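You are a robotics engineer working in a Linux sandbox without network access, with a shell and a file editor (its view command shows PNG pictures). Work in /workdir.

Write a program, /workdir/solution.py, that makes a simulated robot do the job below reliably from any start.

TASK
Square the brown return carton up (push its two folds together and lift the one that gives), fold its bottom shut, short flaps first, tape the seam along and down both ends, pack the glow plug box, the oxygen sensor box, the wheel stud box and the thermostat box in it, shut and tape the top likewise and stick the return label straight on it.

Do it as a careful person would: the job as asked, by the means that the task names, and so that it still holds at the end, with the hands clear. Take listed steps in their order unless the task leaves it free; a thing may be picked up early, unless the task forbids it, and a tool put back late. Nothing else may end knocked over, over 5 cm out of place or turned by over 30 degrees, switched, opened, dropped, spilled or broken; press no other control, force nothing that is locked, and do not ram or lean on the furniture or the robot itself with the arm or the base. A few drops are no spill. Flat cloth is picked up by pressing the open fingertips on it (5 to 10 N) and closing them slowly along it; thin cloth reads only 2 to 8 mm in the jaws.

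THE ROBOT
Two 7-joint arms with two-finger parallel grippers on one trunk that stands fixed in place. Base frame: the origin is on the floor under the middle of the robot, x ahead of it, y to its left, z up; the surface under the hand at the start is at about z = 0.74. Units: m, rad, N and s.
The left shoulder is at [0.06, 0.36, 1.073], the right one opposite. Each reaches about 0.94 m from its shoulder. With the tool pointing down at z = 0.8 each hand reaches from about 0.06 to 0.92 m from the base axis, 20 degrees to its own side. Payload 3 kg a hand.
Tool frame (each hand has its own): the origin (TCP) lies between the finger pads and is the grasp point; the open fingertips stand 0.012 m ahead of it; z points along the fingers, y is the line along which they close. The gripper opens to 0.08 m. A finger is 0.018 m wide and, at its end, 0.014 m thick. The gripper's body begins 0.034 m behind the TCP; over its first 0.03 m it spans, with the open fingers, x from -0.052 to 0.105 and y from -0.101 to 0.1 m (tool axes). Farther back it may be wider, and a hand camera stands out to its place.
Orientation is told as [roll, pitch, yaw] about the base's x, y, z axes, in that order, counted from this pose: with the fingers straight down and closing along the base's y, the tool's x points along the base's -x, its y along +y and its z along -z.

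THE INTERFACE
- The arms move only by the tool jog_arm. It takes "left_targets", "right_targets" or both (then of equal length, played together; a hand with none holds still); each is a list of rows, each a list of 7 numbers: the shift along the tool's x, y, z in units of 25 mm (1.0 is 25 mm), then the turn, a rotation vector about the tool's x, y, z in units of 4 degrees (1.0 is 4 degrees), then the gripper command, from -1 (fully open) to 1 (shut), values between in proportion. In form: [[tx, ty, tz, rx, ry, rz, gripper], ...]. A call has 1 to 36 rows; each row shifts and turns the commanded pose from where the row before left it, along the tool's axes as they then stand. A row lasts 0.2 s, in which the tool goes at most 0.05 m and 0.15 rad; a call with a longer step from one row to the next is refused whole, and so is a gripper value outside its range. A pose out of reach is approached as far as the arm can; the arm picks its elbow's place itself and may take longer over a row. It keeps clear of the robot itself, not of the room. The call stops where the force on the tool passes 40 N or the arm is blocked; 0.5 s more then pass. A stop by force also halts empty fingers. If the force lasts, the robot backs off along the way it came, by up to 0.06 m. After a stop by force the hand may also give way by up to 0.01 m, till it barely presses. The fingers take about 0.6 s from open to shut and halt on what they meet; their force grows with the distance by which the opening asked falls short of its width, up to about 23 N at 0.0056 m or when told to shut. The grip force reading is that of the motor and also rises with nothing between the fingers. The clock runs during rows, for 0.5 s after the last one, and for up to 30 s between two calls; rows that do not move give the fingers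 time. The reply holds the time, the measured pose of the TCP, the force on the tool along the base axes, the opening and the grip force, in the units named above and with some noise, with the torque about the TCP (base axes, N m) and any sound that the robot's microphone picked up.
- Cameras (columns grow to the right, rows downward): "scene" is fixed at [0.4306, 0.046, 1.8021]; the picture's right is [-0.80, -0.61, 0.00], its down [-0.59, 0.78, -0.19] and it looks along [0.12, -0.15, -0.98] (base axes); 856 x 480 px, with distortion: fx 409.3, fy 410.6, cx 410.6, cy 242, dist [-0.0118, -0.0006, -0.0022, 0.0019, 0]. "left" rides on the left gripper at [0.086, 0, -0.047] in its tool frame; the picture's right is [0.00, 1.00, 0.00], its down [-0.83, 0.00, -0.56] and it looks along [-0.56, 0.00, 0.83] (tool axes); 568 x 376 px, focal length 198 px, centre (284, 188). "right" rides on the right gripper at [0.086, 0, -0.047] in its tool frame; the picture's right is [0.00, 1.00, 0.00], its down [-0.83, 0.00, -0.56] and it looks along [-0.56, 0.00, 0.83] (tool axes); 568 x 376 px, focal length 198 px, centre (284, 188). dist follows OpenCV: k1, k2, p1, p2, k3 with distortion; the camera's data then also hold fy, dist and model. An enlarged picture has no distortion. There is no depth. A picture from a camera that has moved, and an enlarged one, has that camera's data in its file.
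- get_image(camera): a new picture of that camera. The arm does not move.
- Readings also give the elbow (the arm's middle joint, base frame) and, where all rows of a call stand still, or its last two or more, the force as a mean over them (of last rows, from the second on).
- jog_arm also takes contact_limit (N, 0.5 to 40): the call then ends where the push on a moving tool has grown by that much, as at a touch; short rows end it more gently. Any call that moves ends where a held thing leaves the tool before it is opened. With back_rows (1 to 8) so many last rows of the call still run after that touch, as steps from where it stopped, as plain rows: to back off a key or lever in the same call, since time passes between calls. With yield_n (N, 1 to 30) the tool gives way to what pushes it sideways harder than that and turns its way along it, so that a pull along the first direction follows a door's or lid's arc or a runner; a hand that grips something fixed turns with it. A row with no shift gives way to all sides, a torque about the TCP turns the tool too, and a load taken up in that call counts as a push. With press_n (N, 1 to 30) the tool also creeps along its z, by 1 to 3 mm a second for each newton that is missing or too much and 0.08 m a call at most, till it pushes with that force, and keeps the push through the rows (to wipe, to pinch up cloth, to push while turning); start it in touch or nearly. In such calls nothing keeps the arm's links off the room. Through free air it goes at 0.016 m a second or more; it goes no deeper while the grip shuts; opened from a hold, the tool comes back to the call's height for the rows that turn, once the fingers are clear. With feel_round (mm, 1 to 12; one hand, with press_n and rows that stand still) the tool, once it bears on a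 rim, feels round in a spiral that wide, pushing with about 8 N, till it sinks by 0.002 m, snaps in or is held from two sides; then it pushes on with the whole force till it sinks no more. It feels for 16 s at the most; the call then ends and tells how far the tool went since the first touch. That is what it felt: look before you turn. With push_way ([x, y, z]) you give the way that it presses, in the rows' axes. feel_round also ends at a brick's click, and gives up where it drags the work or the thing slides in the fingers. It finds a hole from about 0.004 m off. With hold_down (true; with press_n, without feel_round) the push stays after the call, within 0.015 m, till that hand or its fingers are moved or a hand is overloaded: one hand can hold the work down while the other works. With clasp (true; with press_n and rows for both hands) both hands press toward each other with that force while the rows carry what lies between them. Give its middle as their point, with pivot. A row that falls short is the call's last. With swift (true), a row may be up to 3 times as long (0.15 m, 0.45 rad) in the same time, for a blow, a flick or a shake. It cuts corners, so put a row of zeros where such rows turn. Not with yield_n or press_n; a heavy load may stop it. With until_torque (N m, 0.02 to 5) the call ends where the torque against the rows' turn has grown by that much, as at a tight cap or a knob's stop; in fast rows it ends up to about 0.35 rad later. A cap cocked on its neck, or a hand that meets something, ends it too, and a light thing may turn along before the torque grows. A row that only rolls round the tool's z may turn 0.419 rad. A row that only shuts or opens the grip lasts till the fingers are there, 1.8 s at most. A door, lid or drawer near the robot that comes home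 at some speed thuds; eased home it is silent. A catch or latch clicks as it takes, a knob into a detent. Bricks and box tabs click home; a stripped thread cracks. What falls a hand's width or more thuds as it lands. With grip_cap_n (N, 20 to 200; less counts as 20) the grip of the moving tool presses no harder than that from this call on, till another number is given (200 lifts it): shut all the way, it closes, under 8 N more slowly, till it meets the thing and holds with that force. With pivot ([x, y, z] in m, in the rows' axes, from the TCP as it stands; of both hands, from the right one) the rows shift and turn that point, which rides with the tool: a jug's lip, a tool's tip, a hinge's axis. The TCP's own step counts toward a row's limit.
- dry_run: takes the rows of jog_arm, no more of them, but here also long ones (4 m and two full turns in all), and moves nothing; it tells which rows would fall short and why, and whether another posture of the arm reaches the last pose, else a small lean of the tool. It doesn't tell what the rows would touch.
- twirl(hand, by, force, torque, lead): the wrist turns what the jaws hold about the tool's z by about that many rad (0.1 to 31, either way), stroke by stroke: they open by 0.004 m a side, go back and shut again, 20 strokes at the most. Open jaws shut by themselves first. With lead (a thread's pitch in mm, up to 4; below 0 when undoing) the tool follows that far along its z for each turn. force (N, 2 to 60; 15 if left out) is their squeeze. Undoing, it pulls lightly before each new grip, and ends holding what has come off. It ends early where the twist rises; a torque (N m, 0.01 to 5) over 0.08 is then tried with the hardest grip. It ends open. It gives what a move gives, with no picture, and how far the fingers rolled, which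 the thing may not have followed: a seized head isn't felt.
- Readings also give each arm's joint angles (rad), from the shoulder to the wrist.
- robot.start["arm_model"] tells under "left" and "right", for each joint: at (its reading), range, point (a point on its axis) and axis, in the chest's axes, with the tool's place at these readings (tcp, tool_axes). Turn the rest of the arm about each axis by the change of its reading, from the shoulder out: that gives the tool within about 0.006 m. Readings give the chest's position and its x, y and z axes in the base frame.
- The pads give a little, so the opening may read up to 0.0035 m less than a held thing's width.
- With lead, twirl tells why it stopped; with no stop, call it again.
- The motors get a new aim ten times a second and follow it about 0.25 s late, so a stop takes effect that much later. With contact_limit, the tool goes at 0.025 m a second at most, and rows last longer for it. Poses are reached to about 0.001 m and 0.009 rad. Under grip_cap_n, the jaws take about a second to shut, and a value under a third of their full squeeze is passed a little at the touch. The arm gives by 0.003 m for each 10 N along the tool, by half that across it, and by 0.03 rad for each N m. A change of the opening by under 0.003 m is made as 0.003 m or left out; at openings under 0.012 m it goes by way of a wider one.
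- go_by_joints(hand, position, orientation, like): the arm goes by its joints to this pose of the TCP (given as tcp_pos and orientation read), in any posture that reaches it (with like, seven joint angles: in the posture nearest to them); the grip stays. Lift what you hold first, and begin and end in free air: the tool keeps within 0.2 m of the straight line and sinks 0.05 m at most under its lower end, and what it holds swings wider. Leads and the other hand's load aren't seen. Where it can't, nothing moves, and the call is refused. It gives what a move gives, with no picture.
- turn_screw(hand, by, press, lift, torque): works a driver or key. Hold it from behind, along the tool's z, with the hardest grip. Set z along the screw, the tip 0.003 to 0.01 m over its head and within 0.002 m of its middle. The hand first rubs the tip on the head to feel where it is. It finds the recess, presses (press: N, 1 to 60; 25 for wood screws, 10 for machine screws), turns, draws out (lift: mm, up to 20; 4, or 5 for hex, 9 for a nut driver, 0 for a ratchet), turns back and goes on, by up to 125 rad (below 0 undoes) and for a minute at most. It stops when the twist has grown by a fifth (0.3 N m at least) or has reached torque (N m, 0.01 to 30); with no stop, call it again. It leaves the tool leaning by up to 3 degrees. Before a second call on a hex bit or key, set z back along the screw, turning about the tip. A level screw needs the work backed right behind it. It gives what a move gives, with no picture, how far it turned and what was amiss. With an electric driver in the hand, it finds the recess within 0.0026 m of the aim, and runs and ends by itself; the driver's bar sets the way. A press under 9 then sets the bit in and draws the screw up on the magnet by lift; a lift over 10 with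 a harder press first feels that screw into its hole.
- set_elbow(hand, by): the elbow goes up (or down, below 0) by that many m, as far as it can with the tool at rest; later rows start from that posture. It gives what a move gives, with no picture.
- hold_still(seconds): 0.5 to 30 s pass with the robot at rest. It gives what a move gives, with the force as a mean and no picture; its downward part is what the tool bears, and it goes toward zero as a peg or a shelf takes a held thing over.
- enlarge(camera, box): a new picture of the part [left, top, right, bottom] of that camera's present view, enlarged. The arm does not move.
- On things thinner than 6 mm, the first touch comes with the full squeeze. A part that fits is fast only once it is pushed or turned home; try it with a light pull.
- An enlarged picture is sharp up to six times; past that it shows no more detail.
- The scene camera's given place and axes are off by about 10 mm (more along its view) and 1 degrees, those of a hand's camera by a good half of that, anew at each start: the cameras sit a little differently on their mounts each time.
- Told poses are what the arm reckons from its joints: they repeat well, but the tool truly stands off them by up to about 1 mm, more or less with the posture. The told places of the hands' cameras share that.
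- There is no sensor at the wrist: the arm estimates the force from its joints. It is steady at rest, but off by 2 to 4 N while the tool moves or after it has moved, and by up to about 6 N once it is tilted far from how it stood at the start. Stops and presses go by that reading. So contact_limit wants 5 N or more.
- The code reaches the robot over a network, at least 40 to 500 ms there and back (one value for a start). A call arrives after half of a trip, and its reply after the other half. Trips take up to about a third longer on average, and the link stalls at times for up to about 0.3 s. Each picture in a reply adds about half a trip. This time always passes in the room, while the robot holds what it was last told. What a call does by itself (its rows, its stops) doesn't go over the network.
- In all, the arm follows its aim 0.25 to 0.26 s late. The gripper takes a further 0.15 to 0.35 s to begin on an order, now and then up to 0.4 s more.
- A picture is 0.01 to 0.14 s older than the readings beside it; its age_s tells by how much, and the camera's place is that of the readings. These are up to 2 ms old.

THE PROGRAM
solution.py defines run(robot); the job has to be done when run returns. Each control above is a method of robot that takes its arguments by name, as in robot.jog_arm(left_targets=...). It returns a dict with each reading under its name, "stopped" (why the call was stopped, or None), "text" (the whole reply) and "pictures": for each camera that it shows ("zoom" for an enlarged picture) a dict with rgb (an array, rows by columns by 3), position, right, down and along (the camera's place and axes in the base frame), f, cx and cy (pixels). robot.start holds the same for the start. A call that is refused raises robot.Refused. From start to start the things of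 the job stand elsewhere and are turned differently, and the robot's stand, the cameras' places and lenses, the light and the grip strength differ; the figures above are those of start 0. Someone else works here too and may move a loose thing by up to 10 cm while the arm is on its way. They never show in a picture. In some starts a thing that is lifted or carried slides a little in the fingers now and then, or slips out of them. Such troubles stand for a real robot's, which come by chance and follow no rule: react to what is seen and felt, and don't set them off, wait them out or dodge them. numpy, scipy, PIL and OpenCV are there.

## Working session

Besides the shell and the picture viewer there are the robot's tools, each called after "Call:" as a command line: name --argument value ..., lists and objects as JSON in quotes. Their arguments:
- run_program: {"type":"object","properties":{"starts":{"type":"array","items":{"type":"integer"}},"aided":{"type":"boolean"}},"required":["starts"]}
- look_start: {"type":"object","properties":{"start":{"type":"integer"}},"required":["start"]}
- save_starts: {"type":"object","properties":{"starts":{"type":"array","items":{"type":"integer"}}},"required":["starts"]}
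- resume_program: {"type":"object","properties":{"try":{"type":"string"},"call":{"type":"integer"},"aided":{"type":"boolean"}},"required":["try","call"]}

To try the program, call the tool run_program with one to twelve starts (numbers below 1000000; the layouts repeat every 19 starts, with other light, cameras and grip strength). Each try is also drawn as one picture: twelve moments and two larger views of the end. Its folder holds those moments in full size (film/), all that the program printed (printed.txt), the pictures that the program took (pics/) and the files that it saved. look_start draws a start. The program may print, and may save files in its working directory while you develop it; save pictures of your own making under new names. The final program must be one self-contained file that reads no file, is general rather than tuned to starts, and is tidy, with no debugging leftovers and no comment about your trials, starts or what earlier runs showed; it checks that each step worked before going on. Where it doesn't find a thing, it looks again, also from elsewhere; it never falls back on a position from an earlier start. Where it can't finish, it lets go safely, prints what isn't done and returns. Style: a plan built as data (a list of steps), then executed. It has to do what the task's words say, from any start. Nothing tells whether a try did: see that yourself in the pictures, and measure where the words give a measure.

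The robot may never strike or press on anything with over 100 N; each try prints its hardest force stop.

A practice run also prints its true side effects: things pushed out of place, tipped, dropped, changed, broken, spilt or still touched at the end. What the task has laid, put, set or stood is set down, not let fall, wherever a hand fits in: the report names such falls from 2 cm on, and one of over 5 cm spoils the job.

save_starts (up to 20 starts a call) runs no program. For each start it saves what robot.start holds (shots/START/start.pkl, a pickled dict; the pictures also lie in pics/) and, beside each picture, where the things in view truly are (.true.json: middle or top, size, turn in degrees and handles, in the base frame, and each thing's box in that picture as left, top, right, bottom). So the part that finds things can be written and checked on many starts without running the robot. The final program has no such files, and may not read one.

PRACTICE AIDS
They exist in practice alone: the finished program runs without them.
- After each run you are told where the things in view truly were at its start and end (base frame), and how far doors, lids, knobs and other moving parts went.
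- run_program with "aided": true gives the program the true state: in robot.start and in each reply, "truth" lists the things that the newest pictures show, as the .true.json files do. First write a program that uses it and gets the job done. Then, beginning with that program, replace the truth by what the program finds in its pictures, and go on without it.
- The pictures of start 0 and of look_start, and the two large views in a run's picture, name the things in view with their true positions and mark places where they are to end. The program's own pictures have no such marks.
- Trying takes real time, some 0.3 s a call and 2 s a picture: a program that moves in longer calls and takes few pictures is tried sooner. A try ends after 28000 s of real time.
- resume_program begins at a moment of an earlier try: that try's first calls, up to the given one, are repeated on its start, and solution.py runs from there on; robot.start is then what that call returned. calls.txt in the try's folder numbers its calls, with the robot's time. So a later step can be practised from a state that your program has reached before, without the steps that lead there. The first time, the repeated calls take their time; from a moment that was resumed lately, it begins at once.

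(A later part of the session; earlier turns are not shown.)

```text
truly, at the start (base frame, m): brown return carton middle [0.715, -0.202, 0.742], turned -88.0 degrees; glow plug box middle [0.56, -0.023, 0.754], turned 100.0 degrees; brown return carton inside top [0.671, -0.203, 0.828], turned -88.0 degrees; oxygen sensor box middle [0.707, 0.001, 0.762], turned -104.0 degrees; wheel stud box middle [0.623, 0.236, 0.76], turned -153.0 degrees; thermostat box middle [0.721, 0.183, 0.765], turned -163.0 degrees; return label middle [0.829, 0.089, 0.815], turned -117.0 degrees; label feeder middle [0.852, 0.077, 0.777], turned -117.0 degrees; brown return carton back bottom flap middle [0.626, -0.374, 0.752], turned to 0.0 degrees (shut 90.0, open 0.0); brown return carton front bottom flap middle [0.622, -0.204, 0.742], turned to 0.0 degrees (shut 90.0, open 0.0); brown return carton left bottom flap middle [0.625, -0.169, 0.749], turned to 0.0 degrees (shut 90.0, open 0.0); brown return carton right bottom flap middle [0.631, -0.409, 0.745], turned to -0.0 degrees (shut 90.0, open 0.0); brown return carton back wall middle [0.72, -0.372, 0.752], turned to 178.0 degrees (shut 90.0, open 0.0); brown return carton left wall middle [0.714, -0.167, 0.749], turned to 2.0 degrees (shut 90.0, open 0.0); brown return carton right wall middle [0.721, -0.407, 0.745], turned to 2.0 degrees (shut 90.0, open 0.0)
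truly, at the end (base frame, m): brown return carton middle [0.546, -0.17, 0.876], turned -81.0 degrees; glow plug box middle [0.557, 0.162, 0.754], turned 99.0 degrees; brown return carton inside top [0.632, -0.156, 0.921], turned -81.0 degrees; oxygen sensor box middle [0.837, 0.24, 0.762], turned -104.0 degrees; wheel stud box middle [0.623, 0.236, 0.76], turned -153.0 degrees; thermostat box middle [0.721, 0.183, 0.765], turned -163.0 degrees; return label middle [0.829, 0.089, 0.815], turned -117.0 degrees; brown return carton front bottom flap middle [0.58, -0.164, 0.953], turned to 52.7 degrees (shut 90.0, open 0.0); brown return carton left bottom flap middle [0.619, -0.082, 0.924], turned to 88.9 degrees (shut 90.0, open 0.0); brown return carton back bottom flap middle [0.685, -0.154, 0.954], turned to 51.3 degrees (shut 90.0, open 0.0); brown return carton left wall middle [0.613, -0.039, 0.876], turned to 87.7 degrees (shut 90.0, open 0.0); brown return carton right bottom flap middle [0.647, -0.237, 0.923], turned to 90.4 degrees (shut 90.0, open 0.0); brown return carton back wall middle [0.719, -0.149, 0.876], turned to 92.3 degrees (shut 90.0, open 0.0); brown return carton right wall middle [0.652, -0.279, 0.876], turned to 87.7 degrees (shut 90.0, open 0.0); brown return carton left top flap middle [0.613, -0.039, 0.787], turned to -0.0 degrees (shut 90.0, open 0.0)
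truly, parts that move: brown return carton back bottom flap turns from 90 (shut) to 0 (open) degrees: 0 at the start, 0 to 90.3 on the way, 51.3 at the end; brown return carton front bottom flap turns from 90 (shut) to 0 (open) degrees: 0 at the start, 0 to 90.3 on the way, 52.7 at the end; brown return carton left bottom flap turns from 90 (shut) to 0 (open) degrees: 0 at the start, -0.5 to 144.4 on the way, 88.9 at the end; brown return carton right bottom flap turns from 90 (shut) to 0 (open) degrees: -0 at the start, -0 to 149.6 on the way, 90.4 at the end; brown return carton back wall turns from 90 (shut) to 0 (open) degrees: 178 at the start, 45.3 to 178 on the way, 92.3 at the end; brown return carton left wall turns from 90 (shut) to 0 (open) degrees: 2 at the start, 2 to 134.7 on the way, 87.7 at the end; brown return carton right wall turns from 90 (shut) to 0 (open) degrees: 2 at the start, 2 to 134.7 on the way, 87.7 at the end; brown return carton back top flap turns from 90 (shut) to 0 (open) degrees: 0 at the start, 0 to 3.4 on the way, 1.3 at the end

start 154: the program ran to its end; ended at 945 s after 549 calls; force stops 3, the hardest at 48 N; side effects: pr carton back top is still touched; picture: runs/095_start154/film.png
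truly, at the start (base frame, m): brown return carton middle [0.501, -0.104, 0.742], turned -84.0 degrees; glow plug box middle [0.536, 0.109, 0.754], turned -47.0 degrees; brown return carton inside top [0.456, -0.109, 0.828], turned -84.0 degrees; oxygen sensor box middle [0.714, 0.286, 0.762], turned 155.0 degrees; wheel stud box middle [0.445, 0.316, 0.76], turned 45.0 degrees; thermostat box middle [0.596, 0.247, 0.765], turned -112.0 degrees; return label middle [0.69, 0.112, 0.815], turned -97.0 degrees; brown return carton back top flap middle [0.612, -0.263, 0.752], turned to 0.0 degrees (shut 90.0, open 0.0); brown return carton back wall middle [0.519, -0.273, 0.752], turned to 178.0 degrees (shut 90.0, open 0.0); brown return carton front top flap middle [0.594, -0.094, 0.742], turned to 0.0 degrees (shut 90.0, open 0.0); brown return carton left top flap middle [0.586, -0.06, 0.749], turned to 0.0 degrees (shut 90.0, open 0.0); brown return carton left wall middle [0.497, -0.069, 0.749], turned to 2.0 degrees (shut 90.0, open 0.0); label feeder middle [0.716, 0.109, 0.777], turned -97.0 degrees; brown return carton back bottom flap middle [0.426, -0.283, 0.752], turned to 0.0 degrees (shut 90.0, open 0.0); brown return carton front bottom flap middle [0.407, -0.115, 0.742], turned to 0.0 degrees (shut 90.0, open 0.0); brown return carton left bottom flap middle [0.407, -0.079, 0.749], turned to 0.0 degrees (shut 90.0, open 0.0)
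truly, at the end (base frame, m): brown return carton middle [0.676, -0.21, 0.792], turned -92.0 degrees; glow plug box middle [0.599, -0.132, 0.761], turned 178.0 degrees; brown return carton inside top [0.59, -0.207, 0.748], turned -92.0 degrees; oxygen sensor box middle [0.583, -0.294, 0.77], turned 0.0 degrees; wheel stud box middle [0.568, -0.207, 0.763], turned -91.0 degrees; thermostat box middle [0.638, -0.207, 0.768], turned -1.0 degrees; return label middle [0.69, 0.112, 0.815], turned -97.0 degrees; brown return carton back top flap middle [0.464, -0.21, 0.863], turned to -62.3 degrees (shut 90.0, open 0.0); brown return carton back wall middle [0.503, -0.211, 0.792], turned to 92.2 degrees (shut 90.0, open 0.0); brown return carton right top flap middle [0.586, -0.29, 0.844], turned to 82.9 degrees (shut 90.0, open 0.0); brown return carton left top flap middle [0.593, -0.132, 0.84], turned to 88.5 degrees (shut 90.0, open 0.0); brown return carton back bottom flap middle [0.546, -0.213, 0.742], turned to 90.0 degrees (shut 90.0, open 0.0); brown return carton front top flap middle [0.651, -0.209, 0.878], turned to 35.3 degrees (shut 90.0, open 0.0); brown return carton right wall middle [0.586, -0.332, 0.792], turned to 87.8 degrees (shut 90.0, open 0.0); brown return carton right bottom flap middle [0.586, -0.289, 0.745], turned to 89.7 degrees (shut 90.0, open 0.0); brown return carton left wall middle [0.593, -0.089, 0.792], turned to 87.8 degrees (shut 90.0, open 0.0)
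truly, parts that move: brown return carton back top flap turns from 90 (shut) to 0 (open) degrees: 0 at the start, -94.5 to 0.9 on the way, -62.3 at the end; brown return carton back wall turns from 90 (shut) to 0 (open) degrees: 178 at the start, 45.6 to 178 on the way, 92.2 at the end; brown return carton front top flap turns from 90 (shut) to 0 (open) degrees: 0 at the start, -72 to 69.1 on the way, 35.3 at the end; brown return carton left top flap turns from 90 (shut) to 0 (open) degrees: 0 at the start, -83.4 to 100.5 on the way, 88.5 at the end; brown return carton left wall turns from 90 (shut) to 0 (open) degrees: 2 at the start, 2 to 134.4 on the way, 87.8 at the end; brown return carton back bottom flap turns from 90 (shut) to 0 (open) degrees: 0 at the start, 0 to 90.3 on the way, 90 at the end; brown return carton front bottom flap turns from 90 (shut) to 0 (open) degrees: 0 at the start, 0 to 90.3 on the way, 90 at the end; brown return carton left bottom flap turns from 90 (shut) to 0 (open) degrees: 0 at the start, -1.1 to 144.6 on the way, 89.7 at the end

start 155: the program ran to its end; ended at 984 s after 533 calls; force stops 0; side effects: none; picture: runs/095_start155/film.png
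truly, at the start (base frame, m): brown return carton middle [0.626, -0.242, 0.742], turned -102.0 degrees; glow plug box middle [0.566, 0.254, 0.754], turned -81.0 degrees; brown return carton inside top [0.582, -0.233, 0.828], turned -102.0 degrees; oxygen sensor box middle [0.479, 0.053, 0.762], turned -77.0 degrees; wheel stud box middle [0.653, 0.225, 0.76], turned 23.0 degrees; thermostat box middle [0.46, -0.106, 0.765], turned -2.0 degrees; return label middle [0.638, 0.034, 0.815], turned -74.0 degrees; label feeder middle [0.663, 0.042, 0.777], turned -74.0 degrees; brown return carton back wall middle [0.59, -0.408, 0.752], turned to 178.0 degrees (shut 90.0, open 0.0); brown return carton back bottom flap middle [0.498, -0.389, 0.752], turned to 0.0 degrees (shut 90.0, open 0.0); brown return carton right wall middle [0.582, -0.443, 0.745], turned to 2.0 degrees (shut 90.0, open 0.0); brown return carton back top flap middle [0.681, -0.428, 0.752], turned to 0.0 degrees (shut 90.0, open 0.0); brown return carton right bottom flap middle [0.494, -0.424, 0.745], turned to -0.0 degrees (shut 90.0, open 0.0); brown return carton right top flap middle [0.67, -0.462, 0.745], turned to -0.0 degrees (shut 90.0, open 0.0); brown return carton front bottom flap middle [0.534, -0.223, 0.742], turned to 0.0 degrees (shut 90.0, open 0.0); brown return carton left wall middle [0.633, -0.208, 0.749], turned to 2.0 degrees (shut 90.0, open 0.0)
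truly, at the end (base frame, m): brown return carton middle [0.629, -0.187, 0.792], turned -83.0 degrees; glow plug box middle [0.54, -0.129, 0.761], turned -170.0 degrees; brown return carton inside top [0.543, -0.198, 0.748], turned -83.0 degrees; oxygen sensor box middle [0.544, -0.279, 0.77], turned -175.0 degrees; wheel stud box middle [0.521, -0.199, 0.764], turned -83.0 degrees; thermostat box middle [0.465, 0.199, 0.765], turned -3.0 degrees; return label middle [0.638, 0.034, 0.815], turned -74.0 degrees; brown return carton back top flap middle [0.422, -0.217, 0.868], turned to -54.9 degrees (shut 90.0, open 0.0); brown return carton right top flap middle [0.563, -0.352, 0.869], turned to -46.4 degrees (shut 90.0, open 0.0); brown return carton front top flap middle [0.659, -0.184, 0.874], turned to -43.6 degrees (shut 90.0, open 0.0); brown return carton left top flap middle [0.523, -0.048, 0.869], turned to -45.7 degrees (shut 90.0, open 0.0); brown return carton back wall middle [0.457, -0.212, 0.792], turned to 91.0 degrees (shut 90.0, open 0.0); brown return carton right wall middle [0.558, -0.321, 0.792], turned to 89.0 degrees (shut 90.0, open 0.0); label feeder middle [0.663, 0.042, 0.777], turned -74.0 degrees
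truly, parts that move: brown return carton back wall turns from 90 (shut) to 0 (open) degrees: 178 at the start, 45.8 to 178 on the way, 91 at the end; brown return carton back bottom flap turns from 90 (shut) to 0 (open) degrees: 0 at the start, 0 to 90.3 on the way, 90.2 at the end; brown return carton right wall turns from 90 (shut) to 0 (open) degrees: 2 at the start, 2 to 134.2 on the way, 89 at the end; brown return carton back top flap turns from 90 (shut) to 0 (open) degrees: 0 at the start, -98 to 2.6 on the way, -54.9 at the end; brown return carton right bottom flap turns from 90 (shut) to 0 (open) degrees: -0 at the start, -0 to 147.7 on the way, 89.9 at the end; brown return carton right top flap turns from 90 (shut) to 0 (open) degrees: -0 at the start, -84.6 to -0 on the way, -46.4 at the end; brown return carton front bottom flap turns from 90 (shut) to 0 (open) degrees: 0 at the start, 0 to 90.3 on the way, 90.1 at the end; brown return carton left wall turns from 90 (shut) to 0 (open) degrees: 2 at the start, 2 to 90.3 on the way, 89 at the end

start 156: the program ran to its end; ended at 1232 s after 662 calls; force stops 1, the hardest at 40 N; side effects: none; picture: runs/095_start156/film.png
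truly, at the start (base frame, m): brown return carton middle [0.552, -0.264, 0.742], turned -87.0 degrees; glow plug box middle [0.521, 0.25, 0.754], turned -32.0 degrees; brown return carton inside top [0.507, -0.266, 0.828], turned -87.0 degrees; oxygen sensor box middle [0.6, 0.103, 0.762], turned 95.0 degrees; wheel stud box middle [0.697, 0.169, 0.76], turned 36.0 degrees; thermostat box middle [0.586, -0.064, 0.765], turned -24.0 degrees; return label middle [0.722, 0.003, 0.815], turned -74.0 degrees; brown return carton back bottom flap middle [0.466, -0.438, 0.752], turned to 0.0 degrees (shut 90.0, open 0.0); brown return carton front bottom flap middle [0.458, -0.268, 0.742], turned to 0.0 degrees (shut 90.0, open 0.0); brown return carton left bottom flap middle [0.46, -0.233, 0.749], turned to 0.0 degrees (shut 90.0, open 0.0); label feeder middle [0.747, 0.01, 0.777], turned -74.0 degrees; brown return carton back wall middle [0.56, -0.433, 0.752], turned to 178.0 degrees (shut 90.0, open 0.0); brown return carton left wall middle [0.55, -0.229, 0.749], turned to 2.0 degrees (shut 90.0, open 0.0); brown return carton back top flap middle [0.653, -0.429, 0.752], turned to 0.0 degrees (shut 90.0, open 0.0); brown return carton front top flap middle [0.645, -0.259, 0.742], turned to 0.0 degrees (shut 90.0, open 0.0); brown return carton left top flap middle [0.64, -0.224, 0.749], turned to 0.0 degrees (shut 90.0, open 0.0)
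truly, at the end (base frame, m): brown return carton middle [0.667, -0.181, 0.792], turned -87.0 degrees; return label middle [0.534, -0.215, 0.845], turned -171.0 degrees; brown return carton back top flap middle [0.537, -0.191, 0.843], turned to 90.1 degrees (shut 90.0, open 0.0); brown return carton right top flap middle [0.583, -0.266, 0.839], turned to 89.9 degrees (shut 90.0, open 0.0); brown return carton front top flap middle [0.624, -0.183, 0.843], turned to 90.1 degrees (shut 90.0, open 0.0); brown return carton left top flap middle [0.578, -0.109, 0.839], turned to 89.9 degrees (shut 90.0, open 0.0); brown return carton back wall middle [0.494, -0.193, 0.792], turned to 91.6 degrees (shut 90.0, open 0.0); brown return carton right wall middle [0.586, -0.309, 0.792], turned to 88.4 degrees (shut 90.0, open 0.0)
truly, parts that move: brown return carton back bottom flap turns from 90 (shut) to 0 (open) degrees: 0 at the start, 0 to 90.3 on the way, 90 at the end; brown return carton front bottom flap turns from 90 (shut) to 0 (open) degrees: 0 at the start, 0 to 90.3 on the way, 90 at the end; brown return carton left bottom flap turns from 90 (shut) to 0 (open) degrees: 0 at the start, -0.9 to 145.6 on the way, 89.7 at the end; brown return carton back wall turns from 90 (shut) to 0 (open) degrees: 178 at the start, 45.6 to 178 on the way, 91.6 at the end; brown return carton left wall turns from 90 (shut) to 0 (open) degrees: 2 at the start, 2 to 134.4 on the way, 88.4 at the end; brown return carton back top flap turns from 90 (shut) to 0 (open) degrees: 0 at the start, -96.9 to 90.3 on the way, 90.1 at the end; brown return carton front top flap turns from 90 (shut) to 0 (open) degrees: 0 at the start, -76.6 to 90.3 on the way, 90.1 at the end; brown return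 carton left top flap turns from 90 (shut) to 0 (open) degrees: 0 at the start, -83.4 to 107.8 on the way, 89.9 at the end

start 157: the program ran to its end; ended at 1142 s after 578 calls; force stops 3, the hardest at 55 N; side effects: pr carton back top is still touched; picture: runs/095_start157/film.png
truly, at the start (base frame, m): brown return carton middle [0.683, -0.201, 0.742], turned -89.0 degrees; glow plug box middle [0.507, 0.062, 0.754], turned 46.0 degrees; brown return carton inside top [0.638, -0.202, 0.828], turned -89.0 degrees; oxygen sensor box middle [0.744, -0.025, 0.762], turned -5.0 degrees; wheel stud box middle [0.539, 0.178, 0.76], turned -129.0 degrees; thermostat box middle [0.621, 0.009, 0.765], turned 96.0 degrees; return label middle [0.729, 0.139, 0.815], turned -117.0 degrees; label feeder middle [0.752, 0.127, 0.777], turned -117.0 degrees; brown return carton back bottom flap middle [0.593, -0.374, 0.752], turned to 0.0 degrees (shut 90.0, open 0.0); brown return carton front bottom flap middle [0.589, -0.204, 0.742], turned to 0.0 degrees (shut 90.0, open 0.0); brown return carton left bottom flap middle [0.592, -0.168, 0.749], turned to 0.0 degrees (shut 90.0, open 0.0); brown return carton back wall middle [0.687, -0.371, 0.752], turned to 178.0 degrees (shut 90.0, open 0.0); brown return carton left wall middle [0.682, -0.166, 0.749], turned to 2.0 degrees (shut 90.0, open 0.0); brown return carton back top flap middle [0.781, -0.369, 0.752], turned to 0.0 degrees (shut 90.0, open 0.0); brown return carton front top flap middle [0.777, -0.199, 0.742], turned to 0.0 degrees (shut 90.0, open 0.0); brown return carton left top flap middle [0.772, -0.164, 0.749], turned to 0.0 degrees (shut 90.0, open 0.0)
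truly, at the end (base frame, m): brown return carton middle [0.674, -0.203, 0.792], turned -94.0 degrees; glow plug box middle [0.602, -0.114, 0.761], turned -3.0 degrees; brown return carton inside top [0.588, -0.197, 0.748], turned -94.0 degrees; oxygen sensor box middle [0.574, -0.264, 0.77], turned -11.0 degrees; wheel stud box middle [0.568, -0.187, 0.763], turned 87.0 degrees; thermostat box middle [0.639, -0.193, 0.768], turned 87.0 degrees; return label middle [0.729, 0.139, 0.815], turned -117.0 degrees; brown return carton back top flap middle [0.463, -0.191, 0.863], turned to -62.3 degrees (shut 90.0, open 0.0); brown return carton back wall middle [0.501, -0.194, 0.792], turned to 90.9 degrees (shut 90.0, open 0.0); brown return carton right top flap middle [0.582, -0.277, 0.844], turned to 83.8 degrees (shut 90.0, open 0.0); brown return carton left top flap middle [0.593, -0.12, 0.842], turned to 86.5 degrees (shut 90.0, open 0.0); brown return carton back bottom flap middle [0.544, -0.197, 0.742], turned to 90.0 degrees (shut 90.0, open 0.0); brown return carton front top flap middle [0.652, -0.201, 0.88], turned to 30.4 degrees (shut 90.0, open 0.0); brown return carton right wall middle [0.579, -0.32, 0.792], turned to 89.1 degrees (shut 90.0, open 0.0); brown return carton right bottom flap middle [0.582, -0.277, 0.745], turned to 89.7 degrees (shut 90.0, open 0.0); brown return carton left bottom flap middle [0.593, -0.12, 0.745], turned to 89.7 degrees (shut 90.0, open 0.0)
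truly, parts that move: brown return carton back bottom flap turns from 90 (shut) to 0 (open) degrees: 0 at the start, 0 to 90.3 on the way, 90 at the end; brown return carton front bottom flap turns from 90 (shut) to 0 (open) degrees: 0 at the start, 0 to 90.3 on the way, 90 at the end; brown return carton left bottom flap turns from 90 (shut) to 0 (open) degrees: 0 at the start, -2.1 to 141.7 on the way, 89.7 at the end; brown return carton back wall turns from 90 (shut) to 0 (open) degrees: 178 at the start, 45.9 to 178 on the way, 90.9 at the end; brown return carton left wall turns from 90 (shut) to 0 (open) degrees: 2 at the start, 2 to 134.1 on the way, 89.1 at the end; brown return carton back top flap turns from 90 (shut) to 0 (open) degrees: 0 at the start, -95.6 to 1.2 on the way, -62.3 at the end; brown return carton front top flap turns from 90 (shut) to 0 (open) degrees: 0 at the start, -77.4 to 68.1 on the way, 30.4 at the end; brown return carton left top flap turns from 90 (shut) to 0 (open) degrees: 0 at the start, -83 to 98.8 on the way, 86.5 at the end

start 158: the program ran to its end; ended at 745 s after 486 calls; force stops 0; side effects: none; picture: runs/095_start158/film.png
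truly, at the start (base frame, m): brown return carton middle [0.404, -0.193, 0.742], turned -86.0 degrees; glow plug box middle [0.305, 0.076, 0.754], turned 74.0 degrees; brown return carton inside top [0.36, -0.196, 0.828], turned -86.0 degrees; oxygen sensor box middle [0.425, 0.05, 0.762], turned -93.0 degrees; wheel stud box middle [0.359, 0.182, 0.76], turned -179.0 degrees; thermostat box middle [0.408, 0.255, 0.765], turned 1.0 degrees; return label middle [0.555, 0.095, 0.815], turned -90.0 degrees; label feeder middle [0.581, 0.095, 0.777], turned -90.0 degrees; brown return carton back top flap middle [0.508, -0.357, 0.752], turned to 0.0 degrees (shut 90.0, open 0.0); brown return carton back wall middle [0.415, -0.363, 0.752], turned to 178.0 degrees (shut 90.0, open 0.0); brown return carton front top flap middle [0.498, -0.187, 0.742], turned to 0.0 degrees (shut 90.0, open 0.0); brown return carton left top flap middle [0.492, -0.152, 0.749], turned to 0.0 degrees (shut 90.0, open 0.0); leaflet middle [0.829, -0.25, 0.873], turned -90.0 degrees; brown return carton left wall middle [0.402, -0.158, 0.749], turned to 2.0 degrees (shut 90.0, open 0.0); brown return carton back bottom flap middle [0.321, -0.368, 0.752], turned to 0.0 degrees (shut 90.0, open 0.0); water pump box middle [0.86, 0.27, 0.805], turned -85.0 degrees
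truly, at the end (base frame, m): brown return carton middle [0.578, -0.234, 0.792], turned -87.0 degrees; glow plug box middle [0.49, -0.167, 0.761], turned 6.0 degrees; brown return carton inside top [0.491, -0.238, 0.748], turned -87.0 degrees; oxygen sensor box middle [0.487, -0.312, 0.77], turned -179.0 degrees; wheel stud box middle [0.289, 0.207, 0.76], turned 178.0 degrees; thermostat box middle [0.408, 0.255, 0.765], turned 1.0 degrees; return label middle [0.555, 0.095, 0.815], turned -90.0 degrees; brown return carton back top flap middle [0.37, -0.247, 0.87], turned to -52.2 degrees (shut 90.0, open 0.0); brown return carton right top flap middle [0.499, -0.391, 0.87], turned to -44.4 degrees (shut 90.0, open 0.0); brown return carton front top flap middle [0.605, -0.233, 0.876], turned to -39.4 degrees (shut 90.0, open 0.0); brown return carton left top flap middle [0.483, -0.087, 0.87], turned to -45.2 degrees (shut 90.0, open 0.0); brown return carton back wall middle [0.405, -0.245, 0.792], turned to 90.9 degrees (shut 90.0, open 0.0); brown return carton right wall middle [0.497, -0.361, 0.792], turned to 89.1 degrees (shut 90.0, open 0.0); label feeder middle [0.581, 0.095, 0.777], turned -90.0 degrees
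truly, parts that move: brown return carton back top flap turns from 90 (shut) to 0 (open) degrees: 0 at the start, -94.7 to 2.6 on the way, -52.2 at the end; brown return carton back wall turns from 90 (shut) to 0 (open) degrees: 178 at the start, 45.8 to 178 on the way, 90.9 at the end; brown return carton front top flap turns from 90 (shut) to 0 (open) degrees: 0 at the start, -72.5 to 0.5 on the way, -39.4 at the end; brown return carton left top flap turns from 90 (shut) to 0 (open) degrees: 0 at the start, -83.5 to 0 on the way, -45.2 at the end; brown return carton left wall turns from 90 (shut) to 0 (open) degrees: 2 at the start, 2 to 134.2 on the way, 89.1 at the end; brown return carton back bottom flap turns from 90 (shut) to 0 (open) degrees: 0 at the start, 0 to 90.3 on the way, 90.2 at the end; brown return carton left bottom flap turns from 90 (shut) to 0 (open) degrees: 0 at the start, -1.1 to 146 on the way, 89.9 at the end; brown return carton front bottom flap turns from 90 (shut) to 0 (open) degrees: 0 at the start, 0 to 90.3 on the way, 90.2 at the end
```

```bash
cd /workdir; dev/LL | grep -E "^#####|TROUBLE|END|SLID|MOVED|REFUSED|!|^label|Error" | grep -v "heard: snap$" | cut -c1-170
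```

```text
##### 095_start140
#530   !dry_run left hand would fall short: row 3 (row 3: the arm would meet the other arm; short by 0.02 m and 0.0 rad; another posture of the arm reaches the last pose)
label (array([-1.,  3.,  0.]), np.float64(-0.1609743012130025))
END 639 t=1145
##### 095_start141
#58   MOVED glow plug box [ -7 -62   0] 0
#59   !jog_arm stopped in row 3 (left hand): F passed its limit at 40 N 
TROUBLE a move was cut short: stopped in row 3 (left hand): the force on the tool passed its limit at 40 N (the readings are from after the stop); the commanded pose is n
#392   SLID glow plug box [-2.  2.  5.] tilt 0
#498   !jog_arm left hand out of reach, approached as far as the arm can: row 4 (row 4: the arm would meet the other arm; short by 0.009 m and 0.0 rad)
TROUBLE a move was cut short: left hand out of reach, approached as far as the arm can: row 4 (row 4: the arm would meet the other arm; short by 0.009 m and 0.0 rad)
#502   !jog_arm left hand out of reach, approached as far as the arm can: row 1 (row 1: the arm would meet the other arm; short by 0.017 m and 0.0 rad)
#503   !dry_run left hand would fall short: row 1, 2, 3, 4 (row 1: the arm would meet the other arm; short by 0.215 m and 0.0 rad; another posture of the arm reaches the 
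#504   !jog_arm left hand out of reach, approached as far as the arm can: row 1 (row 1: the arm would meet the other arm; short by 0.044 m and 0.0 rad)
#525   !jog_arm stopped in row 7 (left hand): F passed its limit at 45 N 
TROUBLE a move was cut short: stopped in row 7 (left hand): the force on the tool passed its limit at 45 N (the readings are from after the stop); the commanded pose is n
#548   !jog_arm stopped in row 7 (left hand): F passed its limit at 52 N 
TROUBLE a move was cut short: stopped in row 7 (left hand): the force on the tool passed its limit at 52 N (the readings are from after the stop); the commanded pose is n
#571   !jog_arm stopped in row 7 (left hand): F passed its limit at 46 N 
TROUBLE a move was cut short: stopped in row 7 (left hand): the force on the tool passed its limit at 46 N (the readings are from after the stop); the commanded pose is n
RuntimeError: TIRED
END 573 t=1008
##### 095_start142
#180   !jog_arm stopped in row 7 (right hand): the held thing left the tool
TROUBLE a move was cut short: stopped in row 7 (right hand): the held thing left the tool; the commanded pose is now the measured one
#184   MOVED carton [-3 19  0] 0
#206   MOVED carton [  8 -16   0] -1
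#250   !go_by_joints heard: thud | stopped (right hand): the held thing left the tool
TROUBLE a swing was cut short: stopped (right hand): the held thing left the tool; the commanded pose is now the measured one
#254   MOVED carton [-3 20 -3] 0
#256   MOVED red tape gun [  77 -167 -287] 199
#274   MOVED carton [  3 -14   0] -1
#315   !go_by_joints heard: thud | stopped (right hand): the held thing left the tool
TROUBLE a swing was cut short: stopped (right hand): the held thing left the tool; the commanded pose is now the measured one
#319   MOVED carton [-3 19 -1] -1
#321   MOVED red tape gun [ -92 -118 -291] 217
#341   MOVED carton [  4 -14   0] 1
TROUBLE the tape gun is nowhere to be seen
TROUBLE the tape gun is nowhere to be seen
TROUBLE the tape gun is nowhere to be seen
END 472 t=722
##### 095_start144
#65   !jog_arm stopped in row 4 (left hand): the held thing left the tool
TROUBLE a move was cut short: stopped in row 4 (left hand): the held thing left the tool; the commanded pose is now the measured one
#95   !jog_arm stopped in row 6 (left hand): F changed by as much as was asked
#343   MOVED carton [  3 -17   0] -1
#350   MOVED carton [18  2  0] -1
#394   !jog_arm heard: thud | stopped in row 16 (left hand): the held thing left the tool
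TROUBLE a move was cut short: stopped in row 16 (left hand): the held thing left the tool; the commanded pose is now the measured one
TROUBLE the carton does not have the shape that it should
TROUBLE the carton does not have the shape that it should
TROUBLE the carton does not have the shape that it should
TROUBLE the carton does not have the shape that it should
RuntimeError: TIRED
END 486 t=777
##### 095_start145
#154   MOVED carton [  2 -12   0] 0
TROUBLE the fingers did not get a proper hold
#369   !jog_arm heard: thud
TROUBLE the carton does not have the shape that it should
TROUBLE the carton does not have the shape that it should
TROUBLE the carton does not have the shape that it should
TROUBLE the carton does not have the shape that it should
RuntimeError: TIRED
END 457 t=800
##### 095_start146
#303   MOVED carton [  3 -12   0] 0
#310   MOVED carton [14  3  0] -1
#323   MOVED glow plug box [70  4  0] -1
#324   !jog_arm stopped in row 3 (left hand): F changed by as much as was asked
TROUBLE a move was cut short: stopped in row 3 (left hand): the force on the tool changed by as much as was asked; the commanded pose now lies on the row's line, as far a
TROUBLE the carton does not have the shape that it should
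TROUBLE the carton does not have the shape that it should
TROUBLE the carton does not have the shape that it should
TROUBLE the carton does not have the shape that it should
RuntimeError: TIRED
END 418 t=704
##### 095_start151
#159   MOVED carton [  3 -11   0] -1
#213   !jog_arm heard: thud | stopped in row 4 (right hand): the held thing left the tool
TROUBLE a move was cut short: stopped in row 4 (right hand): the held thing left the tool; the commanded pose is now the measured one
#217   MOVED carton [-3 20  0] 0
#217   MOVED red tape gun [  16  -52 -291] 14
TROUBLE the tape gun is nowhere to be seen
TROUBLE the tape gun is nowhere to be seen
TROUBLE the tape gun is nowhere to be seen
TROUBLE the tape gun is nowhere to be seen
RuntimeError: TIRED
END 392 t=548
##### 095_start154
#434   !jog_arm left hand out of reach, approached as far as the arm can: row 4 (row 4: the arm would meet the other arm; short by 0.012 m and 0.0 rad)
TROUBLE a move was cut short: left hand out of reach, approached as far as the arm can: row 4 (row 4: the arm would meet the other arm; short by 0.012 m and 0.0 rad)
#438   !jog_arm left hand out of reach, approached as far as the arm can: row 1 (row 1: the arm would meet the other arm; short by 0.017 m and 0.0 rad)
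#439   !dry_run left hand would fall short: row 1, 2, 3, 4, 5 (row 1: the arm would meet the other arm; short by 0.218 m and 0.0 rad; another posture of the arm reaches t
#440   !jog_arm left hand out of reach, approached as far as the arm can: row 1 (row 1: the arm would meet the other arm; short by 0.045 m and 0.0 rad)
#473   !jog_arm stopped in row 7 (left hand): F passed its limit at 47 N 
TROUBLE a move was cut short: stopped in row 7 (left hand): the force on the tool passed its limit at 47 N (the readings are from after the stop); the commanded pose is n
#510   !jog_arm stopped in row 7 (left hand): F passed its limit at 48 N 
TROUBLE a move was cut short: stopped in row 7 (left hand): the force on the tool passed its limit at 48 N (the readings are from after the stop); the commanded pose is n
#547   !jog_arm stopped in row 7 (left hand): F passed its limit at 47 N 
TROUBLE a move was cut short: stopped in row 7 (left hand): the force on the tool passed its limit at 47 N (the readings are from after the stop); the commanded pose is n
RuntimeError: TIRED
END 549 t=944
##### 095_start155
#439   !jog_arm stopped in row 4 (left hand): the held thing left the tool
TROUBLE a move was cut short: stopped in row 4 (left hand): the held thing left the tool; the commanded pose is now the measured one
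TROUBLE the carton does not have the shape that it should
TROUBLE the carton does not have the shape that it should
TROUBLE the carton does not have the shape that it should
TROUBLE the carton does not have the shape that it should
RuntimeError: TIRED
END 533 t=982
##### 095_start156
#566   !jog_arm stopped in row 4 (left hand): F passed its limit at 40 N 
TROUBLE a move was cut short: stopped in row 4 (left hand): the force on the tool passed its limit at 40 N (the readings are from after the stop); the commanded pose is n
TROUBLE the carton does not have the shape that it should
TROUBLE the carton does not have the shape that it should
TROUBLE the carton does not have the shape that it should
TROUBLE the carton does not have the shape that it should
RuntimeError: TIRED
END 662 t=1230
##### 095_start157
#463   !jog_arm left hand out of reach, approached as far as the arm can: row 4 (row 4: the arm would meet the other arm; short by 0.012 m and 0.0 rad)
TROUBLE a move was cut short: left hand out of reach, approached as far as the arm can: row 4 (row 4: the arm would meet the other arm; short by 0.012 m and 0.0 rad)
#467   !jog_arm left hand out of reach, approached as far as the arm can: row 1 (row 1: the arm would meet the other arm; short by 0.016 m and 0.0 rad)
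#468   !dry_run left hand would fall short: row 1, 2, 3, 4 (row 1: the arm would meet the other arm; short by 0.215 m and 0.0 rad; another posture of the arm reaches the 
#469   !jog_arm left hand out of reach, approached as far as the arm can: row 1 (row 1: the arm would meet the other arm; short by 0.044 m and 0.0 rad)
#470   MOVED carton [25 26  0] -28
#470   MOVED glow plug box [65 75  0] -30
#490   MOVED carton [ -2 -39   0] 14
#502   !jog_arm stopped in row 8 (left hand): F passed its limit at 48 N 
TROUBLE a move was cut short: stopped in row 8 (left hand): the force on the tool passed its limit at 48 N (the readings are from after the stop); the commanded pose is n
#539   !jog_arm stopped in row 7 (left hand): F passed its limit at 55 N 
TROUBLE a move was cut short: stopped in row 7 (left hand): the force on the tool passed its limit at 55 N (the readings are from after the stop); the commanded pose is n
#576   !jog_arm stopped in row 7 (left hand): F passed its limit at 46 N 
TROUBLE a move was cut short: stopped in row 7 (left hand): the force on the tool passed its limit at 46 N (the readings are from after the stop); the commanded pose is n
RuntimeError: TIRED
END 578 t=1141
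##### 095_start158
#70   !jog_arm stopped in row 1 (left hand): the arm was blocked (arm near the other arm)
TROUBLE a move was cut short: stopped in row 1 (left hand): the arm was blocked (arm near the other arm); the commanded pose is now the measured one
#74   !jog_arm left hand out of reach, approached as far as the arm can: row 6 (row 6: the arm would meet the other arm; short by 0.012 m and 0.0 rad)
#75   !dry_run left hand would fall short: row 1, 2 (row 1: the arm would meet the other arm; short by 0.205 m and 0.0 rad; another posture of the arm reaches the last po
#76   !jog_arm left hand out of reach, approached as far as the arm can: row 1 (row 1: the arm would meet the other arm; short by 0.043 m and 0.0 rad)
#161   MOVED carton [  1 -12   0] -1
#393   MOVED wheel stud box [-70  24   0] 357
#394   !jog_arm stopped in row 3 (left hand): F changed by as much as was asked
TROUBLE a move was cut short: stopped in row 3 (left hand): the force on the tool changed by as much as was asked; the commanded pose now lies on the row's line, as far a
TROUBLE the carton does not have the shape that it should
TROUBLE the carton does not have the shape that it should
TROUBLE the carton does not have the shape that it should
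TROUBLE the carton does not have the shape that it should
RuntimeError: TIRED
END 486 t=744
```

```bash
cd /workdir/src; ls -la; wc -l *.py; cat B
```

```text
total 160
drwxr-xr-x  3 agent agent  4096 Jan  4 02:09 .
drwxr-xr-x 10 agent agent  4096 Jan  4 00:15 ..
-rwxr-xr-x  1 agent agent   188 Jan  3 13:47 B
-rwxr-xr-x  1 agent agent   377 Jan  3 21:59 R
-rw-r--r--  1 agent agent 12069 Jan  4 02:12 a_core.py
-rw-r--r--  1 agent agent  9705 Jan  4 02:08 b_1poses.py
-rw-r--r--  1 agent agent  2136 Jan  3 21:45 b_2room.py
-rw-r--r--  1 agent agent  9017 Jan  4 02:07 b_3sight.py
-rw-r--r--  1 agent agent 10201 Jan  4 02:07 b_4finders.py
-rw-r--r--  1 agent agent  7930 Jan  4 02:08 c_1survey.py
-rw-r--r--  1 agent agent  8625 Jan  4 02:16 c_2layout.py
-rw-r--r--  1 agent agent 10917 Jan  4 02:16 c_3carton.py
-rw-r--r--  1 agent agent 11110 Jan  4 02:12 c_4things.py
-rw-r--r--  1 agent agent  3575 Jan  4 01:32 c_9plan.py
drwxr-xr-x  3 agent agent  4096 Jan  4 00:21 old
-rw-r--r--  1 agent agent    28 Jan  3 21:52 t0.py
-rw-r--r--  1 agent agent   119 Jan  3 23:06 t1.py
-rw-r--r--  1 agent agent  2043 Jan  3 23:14 t2.py
-rw-r--r--  1 agent agent  1054 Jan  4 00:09 t3.py
-rw-r--r--  1 agent agent  1577 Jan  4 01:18 t4.py
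-rw-r--r--  1 agent agent  2317 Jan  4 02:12 t5.py
-rw-r--r--  1 agent agent  1818 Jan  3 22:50 tr.py
-rw-r--r--  1 agent agent  9311 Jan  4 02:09 z_dev.py
   284 a_core.py
   176 b_1poses.py
    48 b_2room.py
   162 b_3sight.py
   184 b_4finders.py
   166 c_1survey.py
   168 c_2layout.py
   232 c_3carton.py
   239 c_4things.py
    85 c_9plan.py
     1 t0.py
     3 t1.py
    32 t2.py
    16 t3.py
    20 t4.py
    35 t5.py
     4 tr.py
   111 z_dev.py
  1966 total
#!/bin/bash
# build: B [dev script ...]
cd /workdir/src; cat a_core.py b_*.py c_*.py z_dev.py "$@" > ../solution.py; python3 -c "import ast;ast.parse(open('/workdir/solution.py').read())"
```

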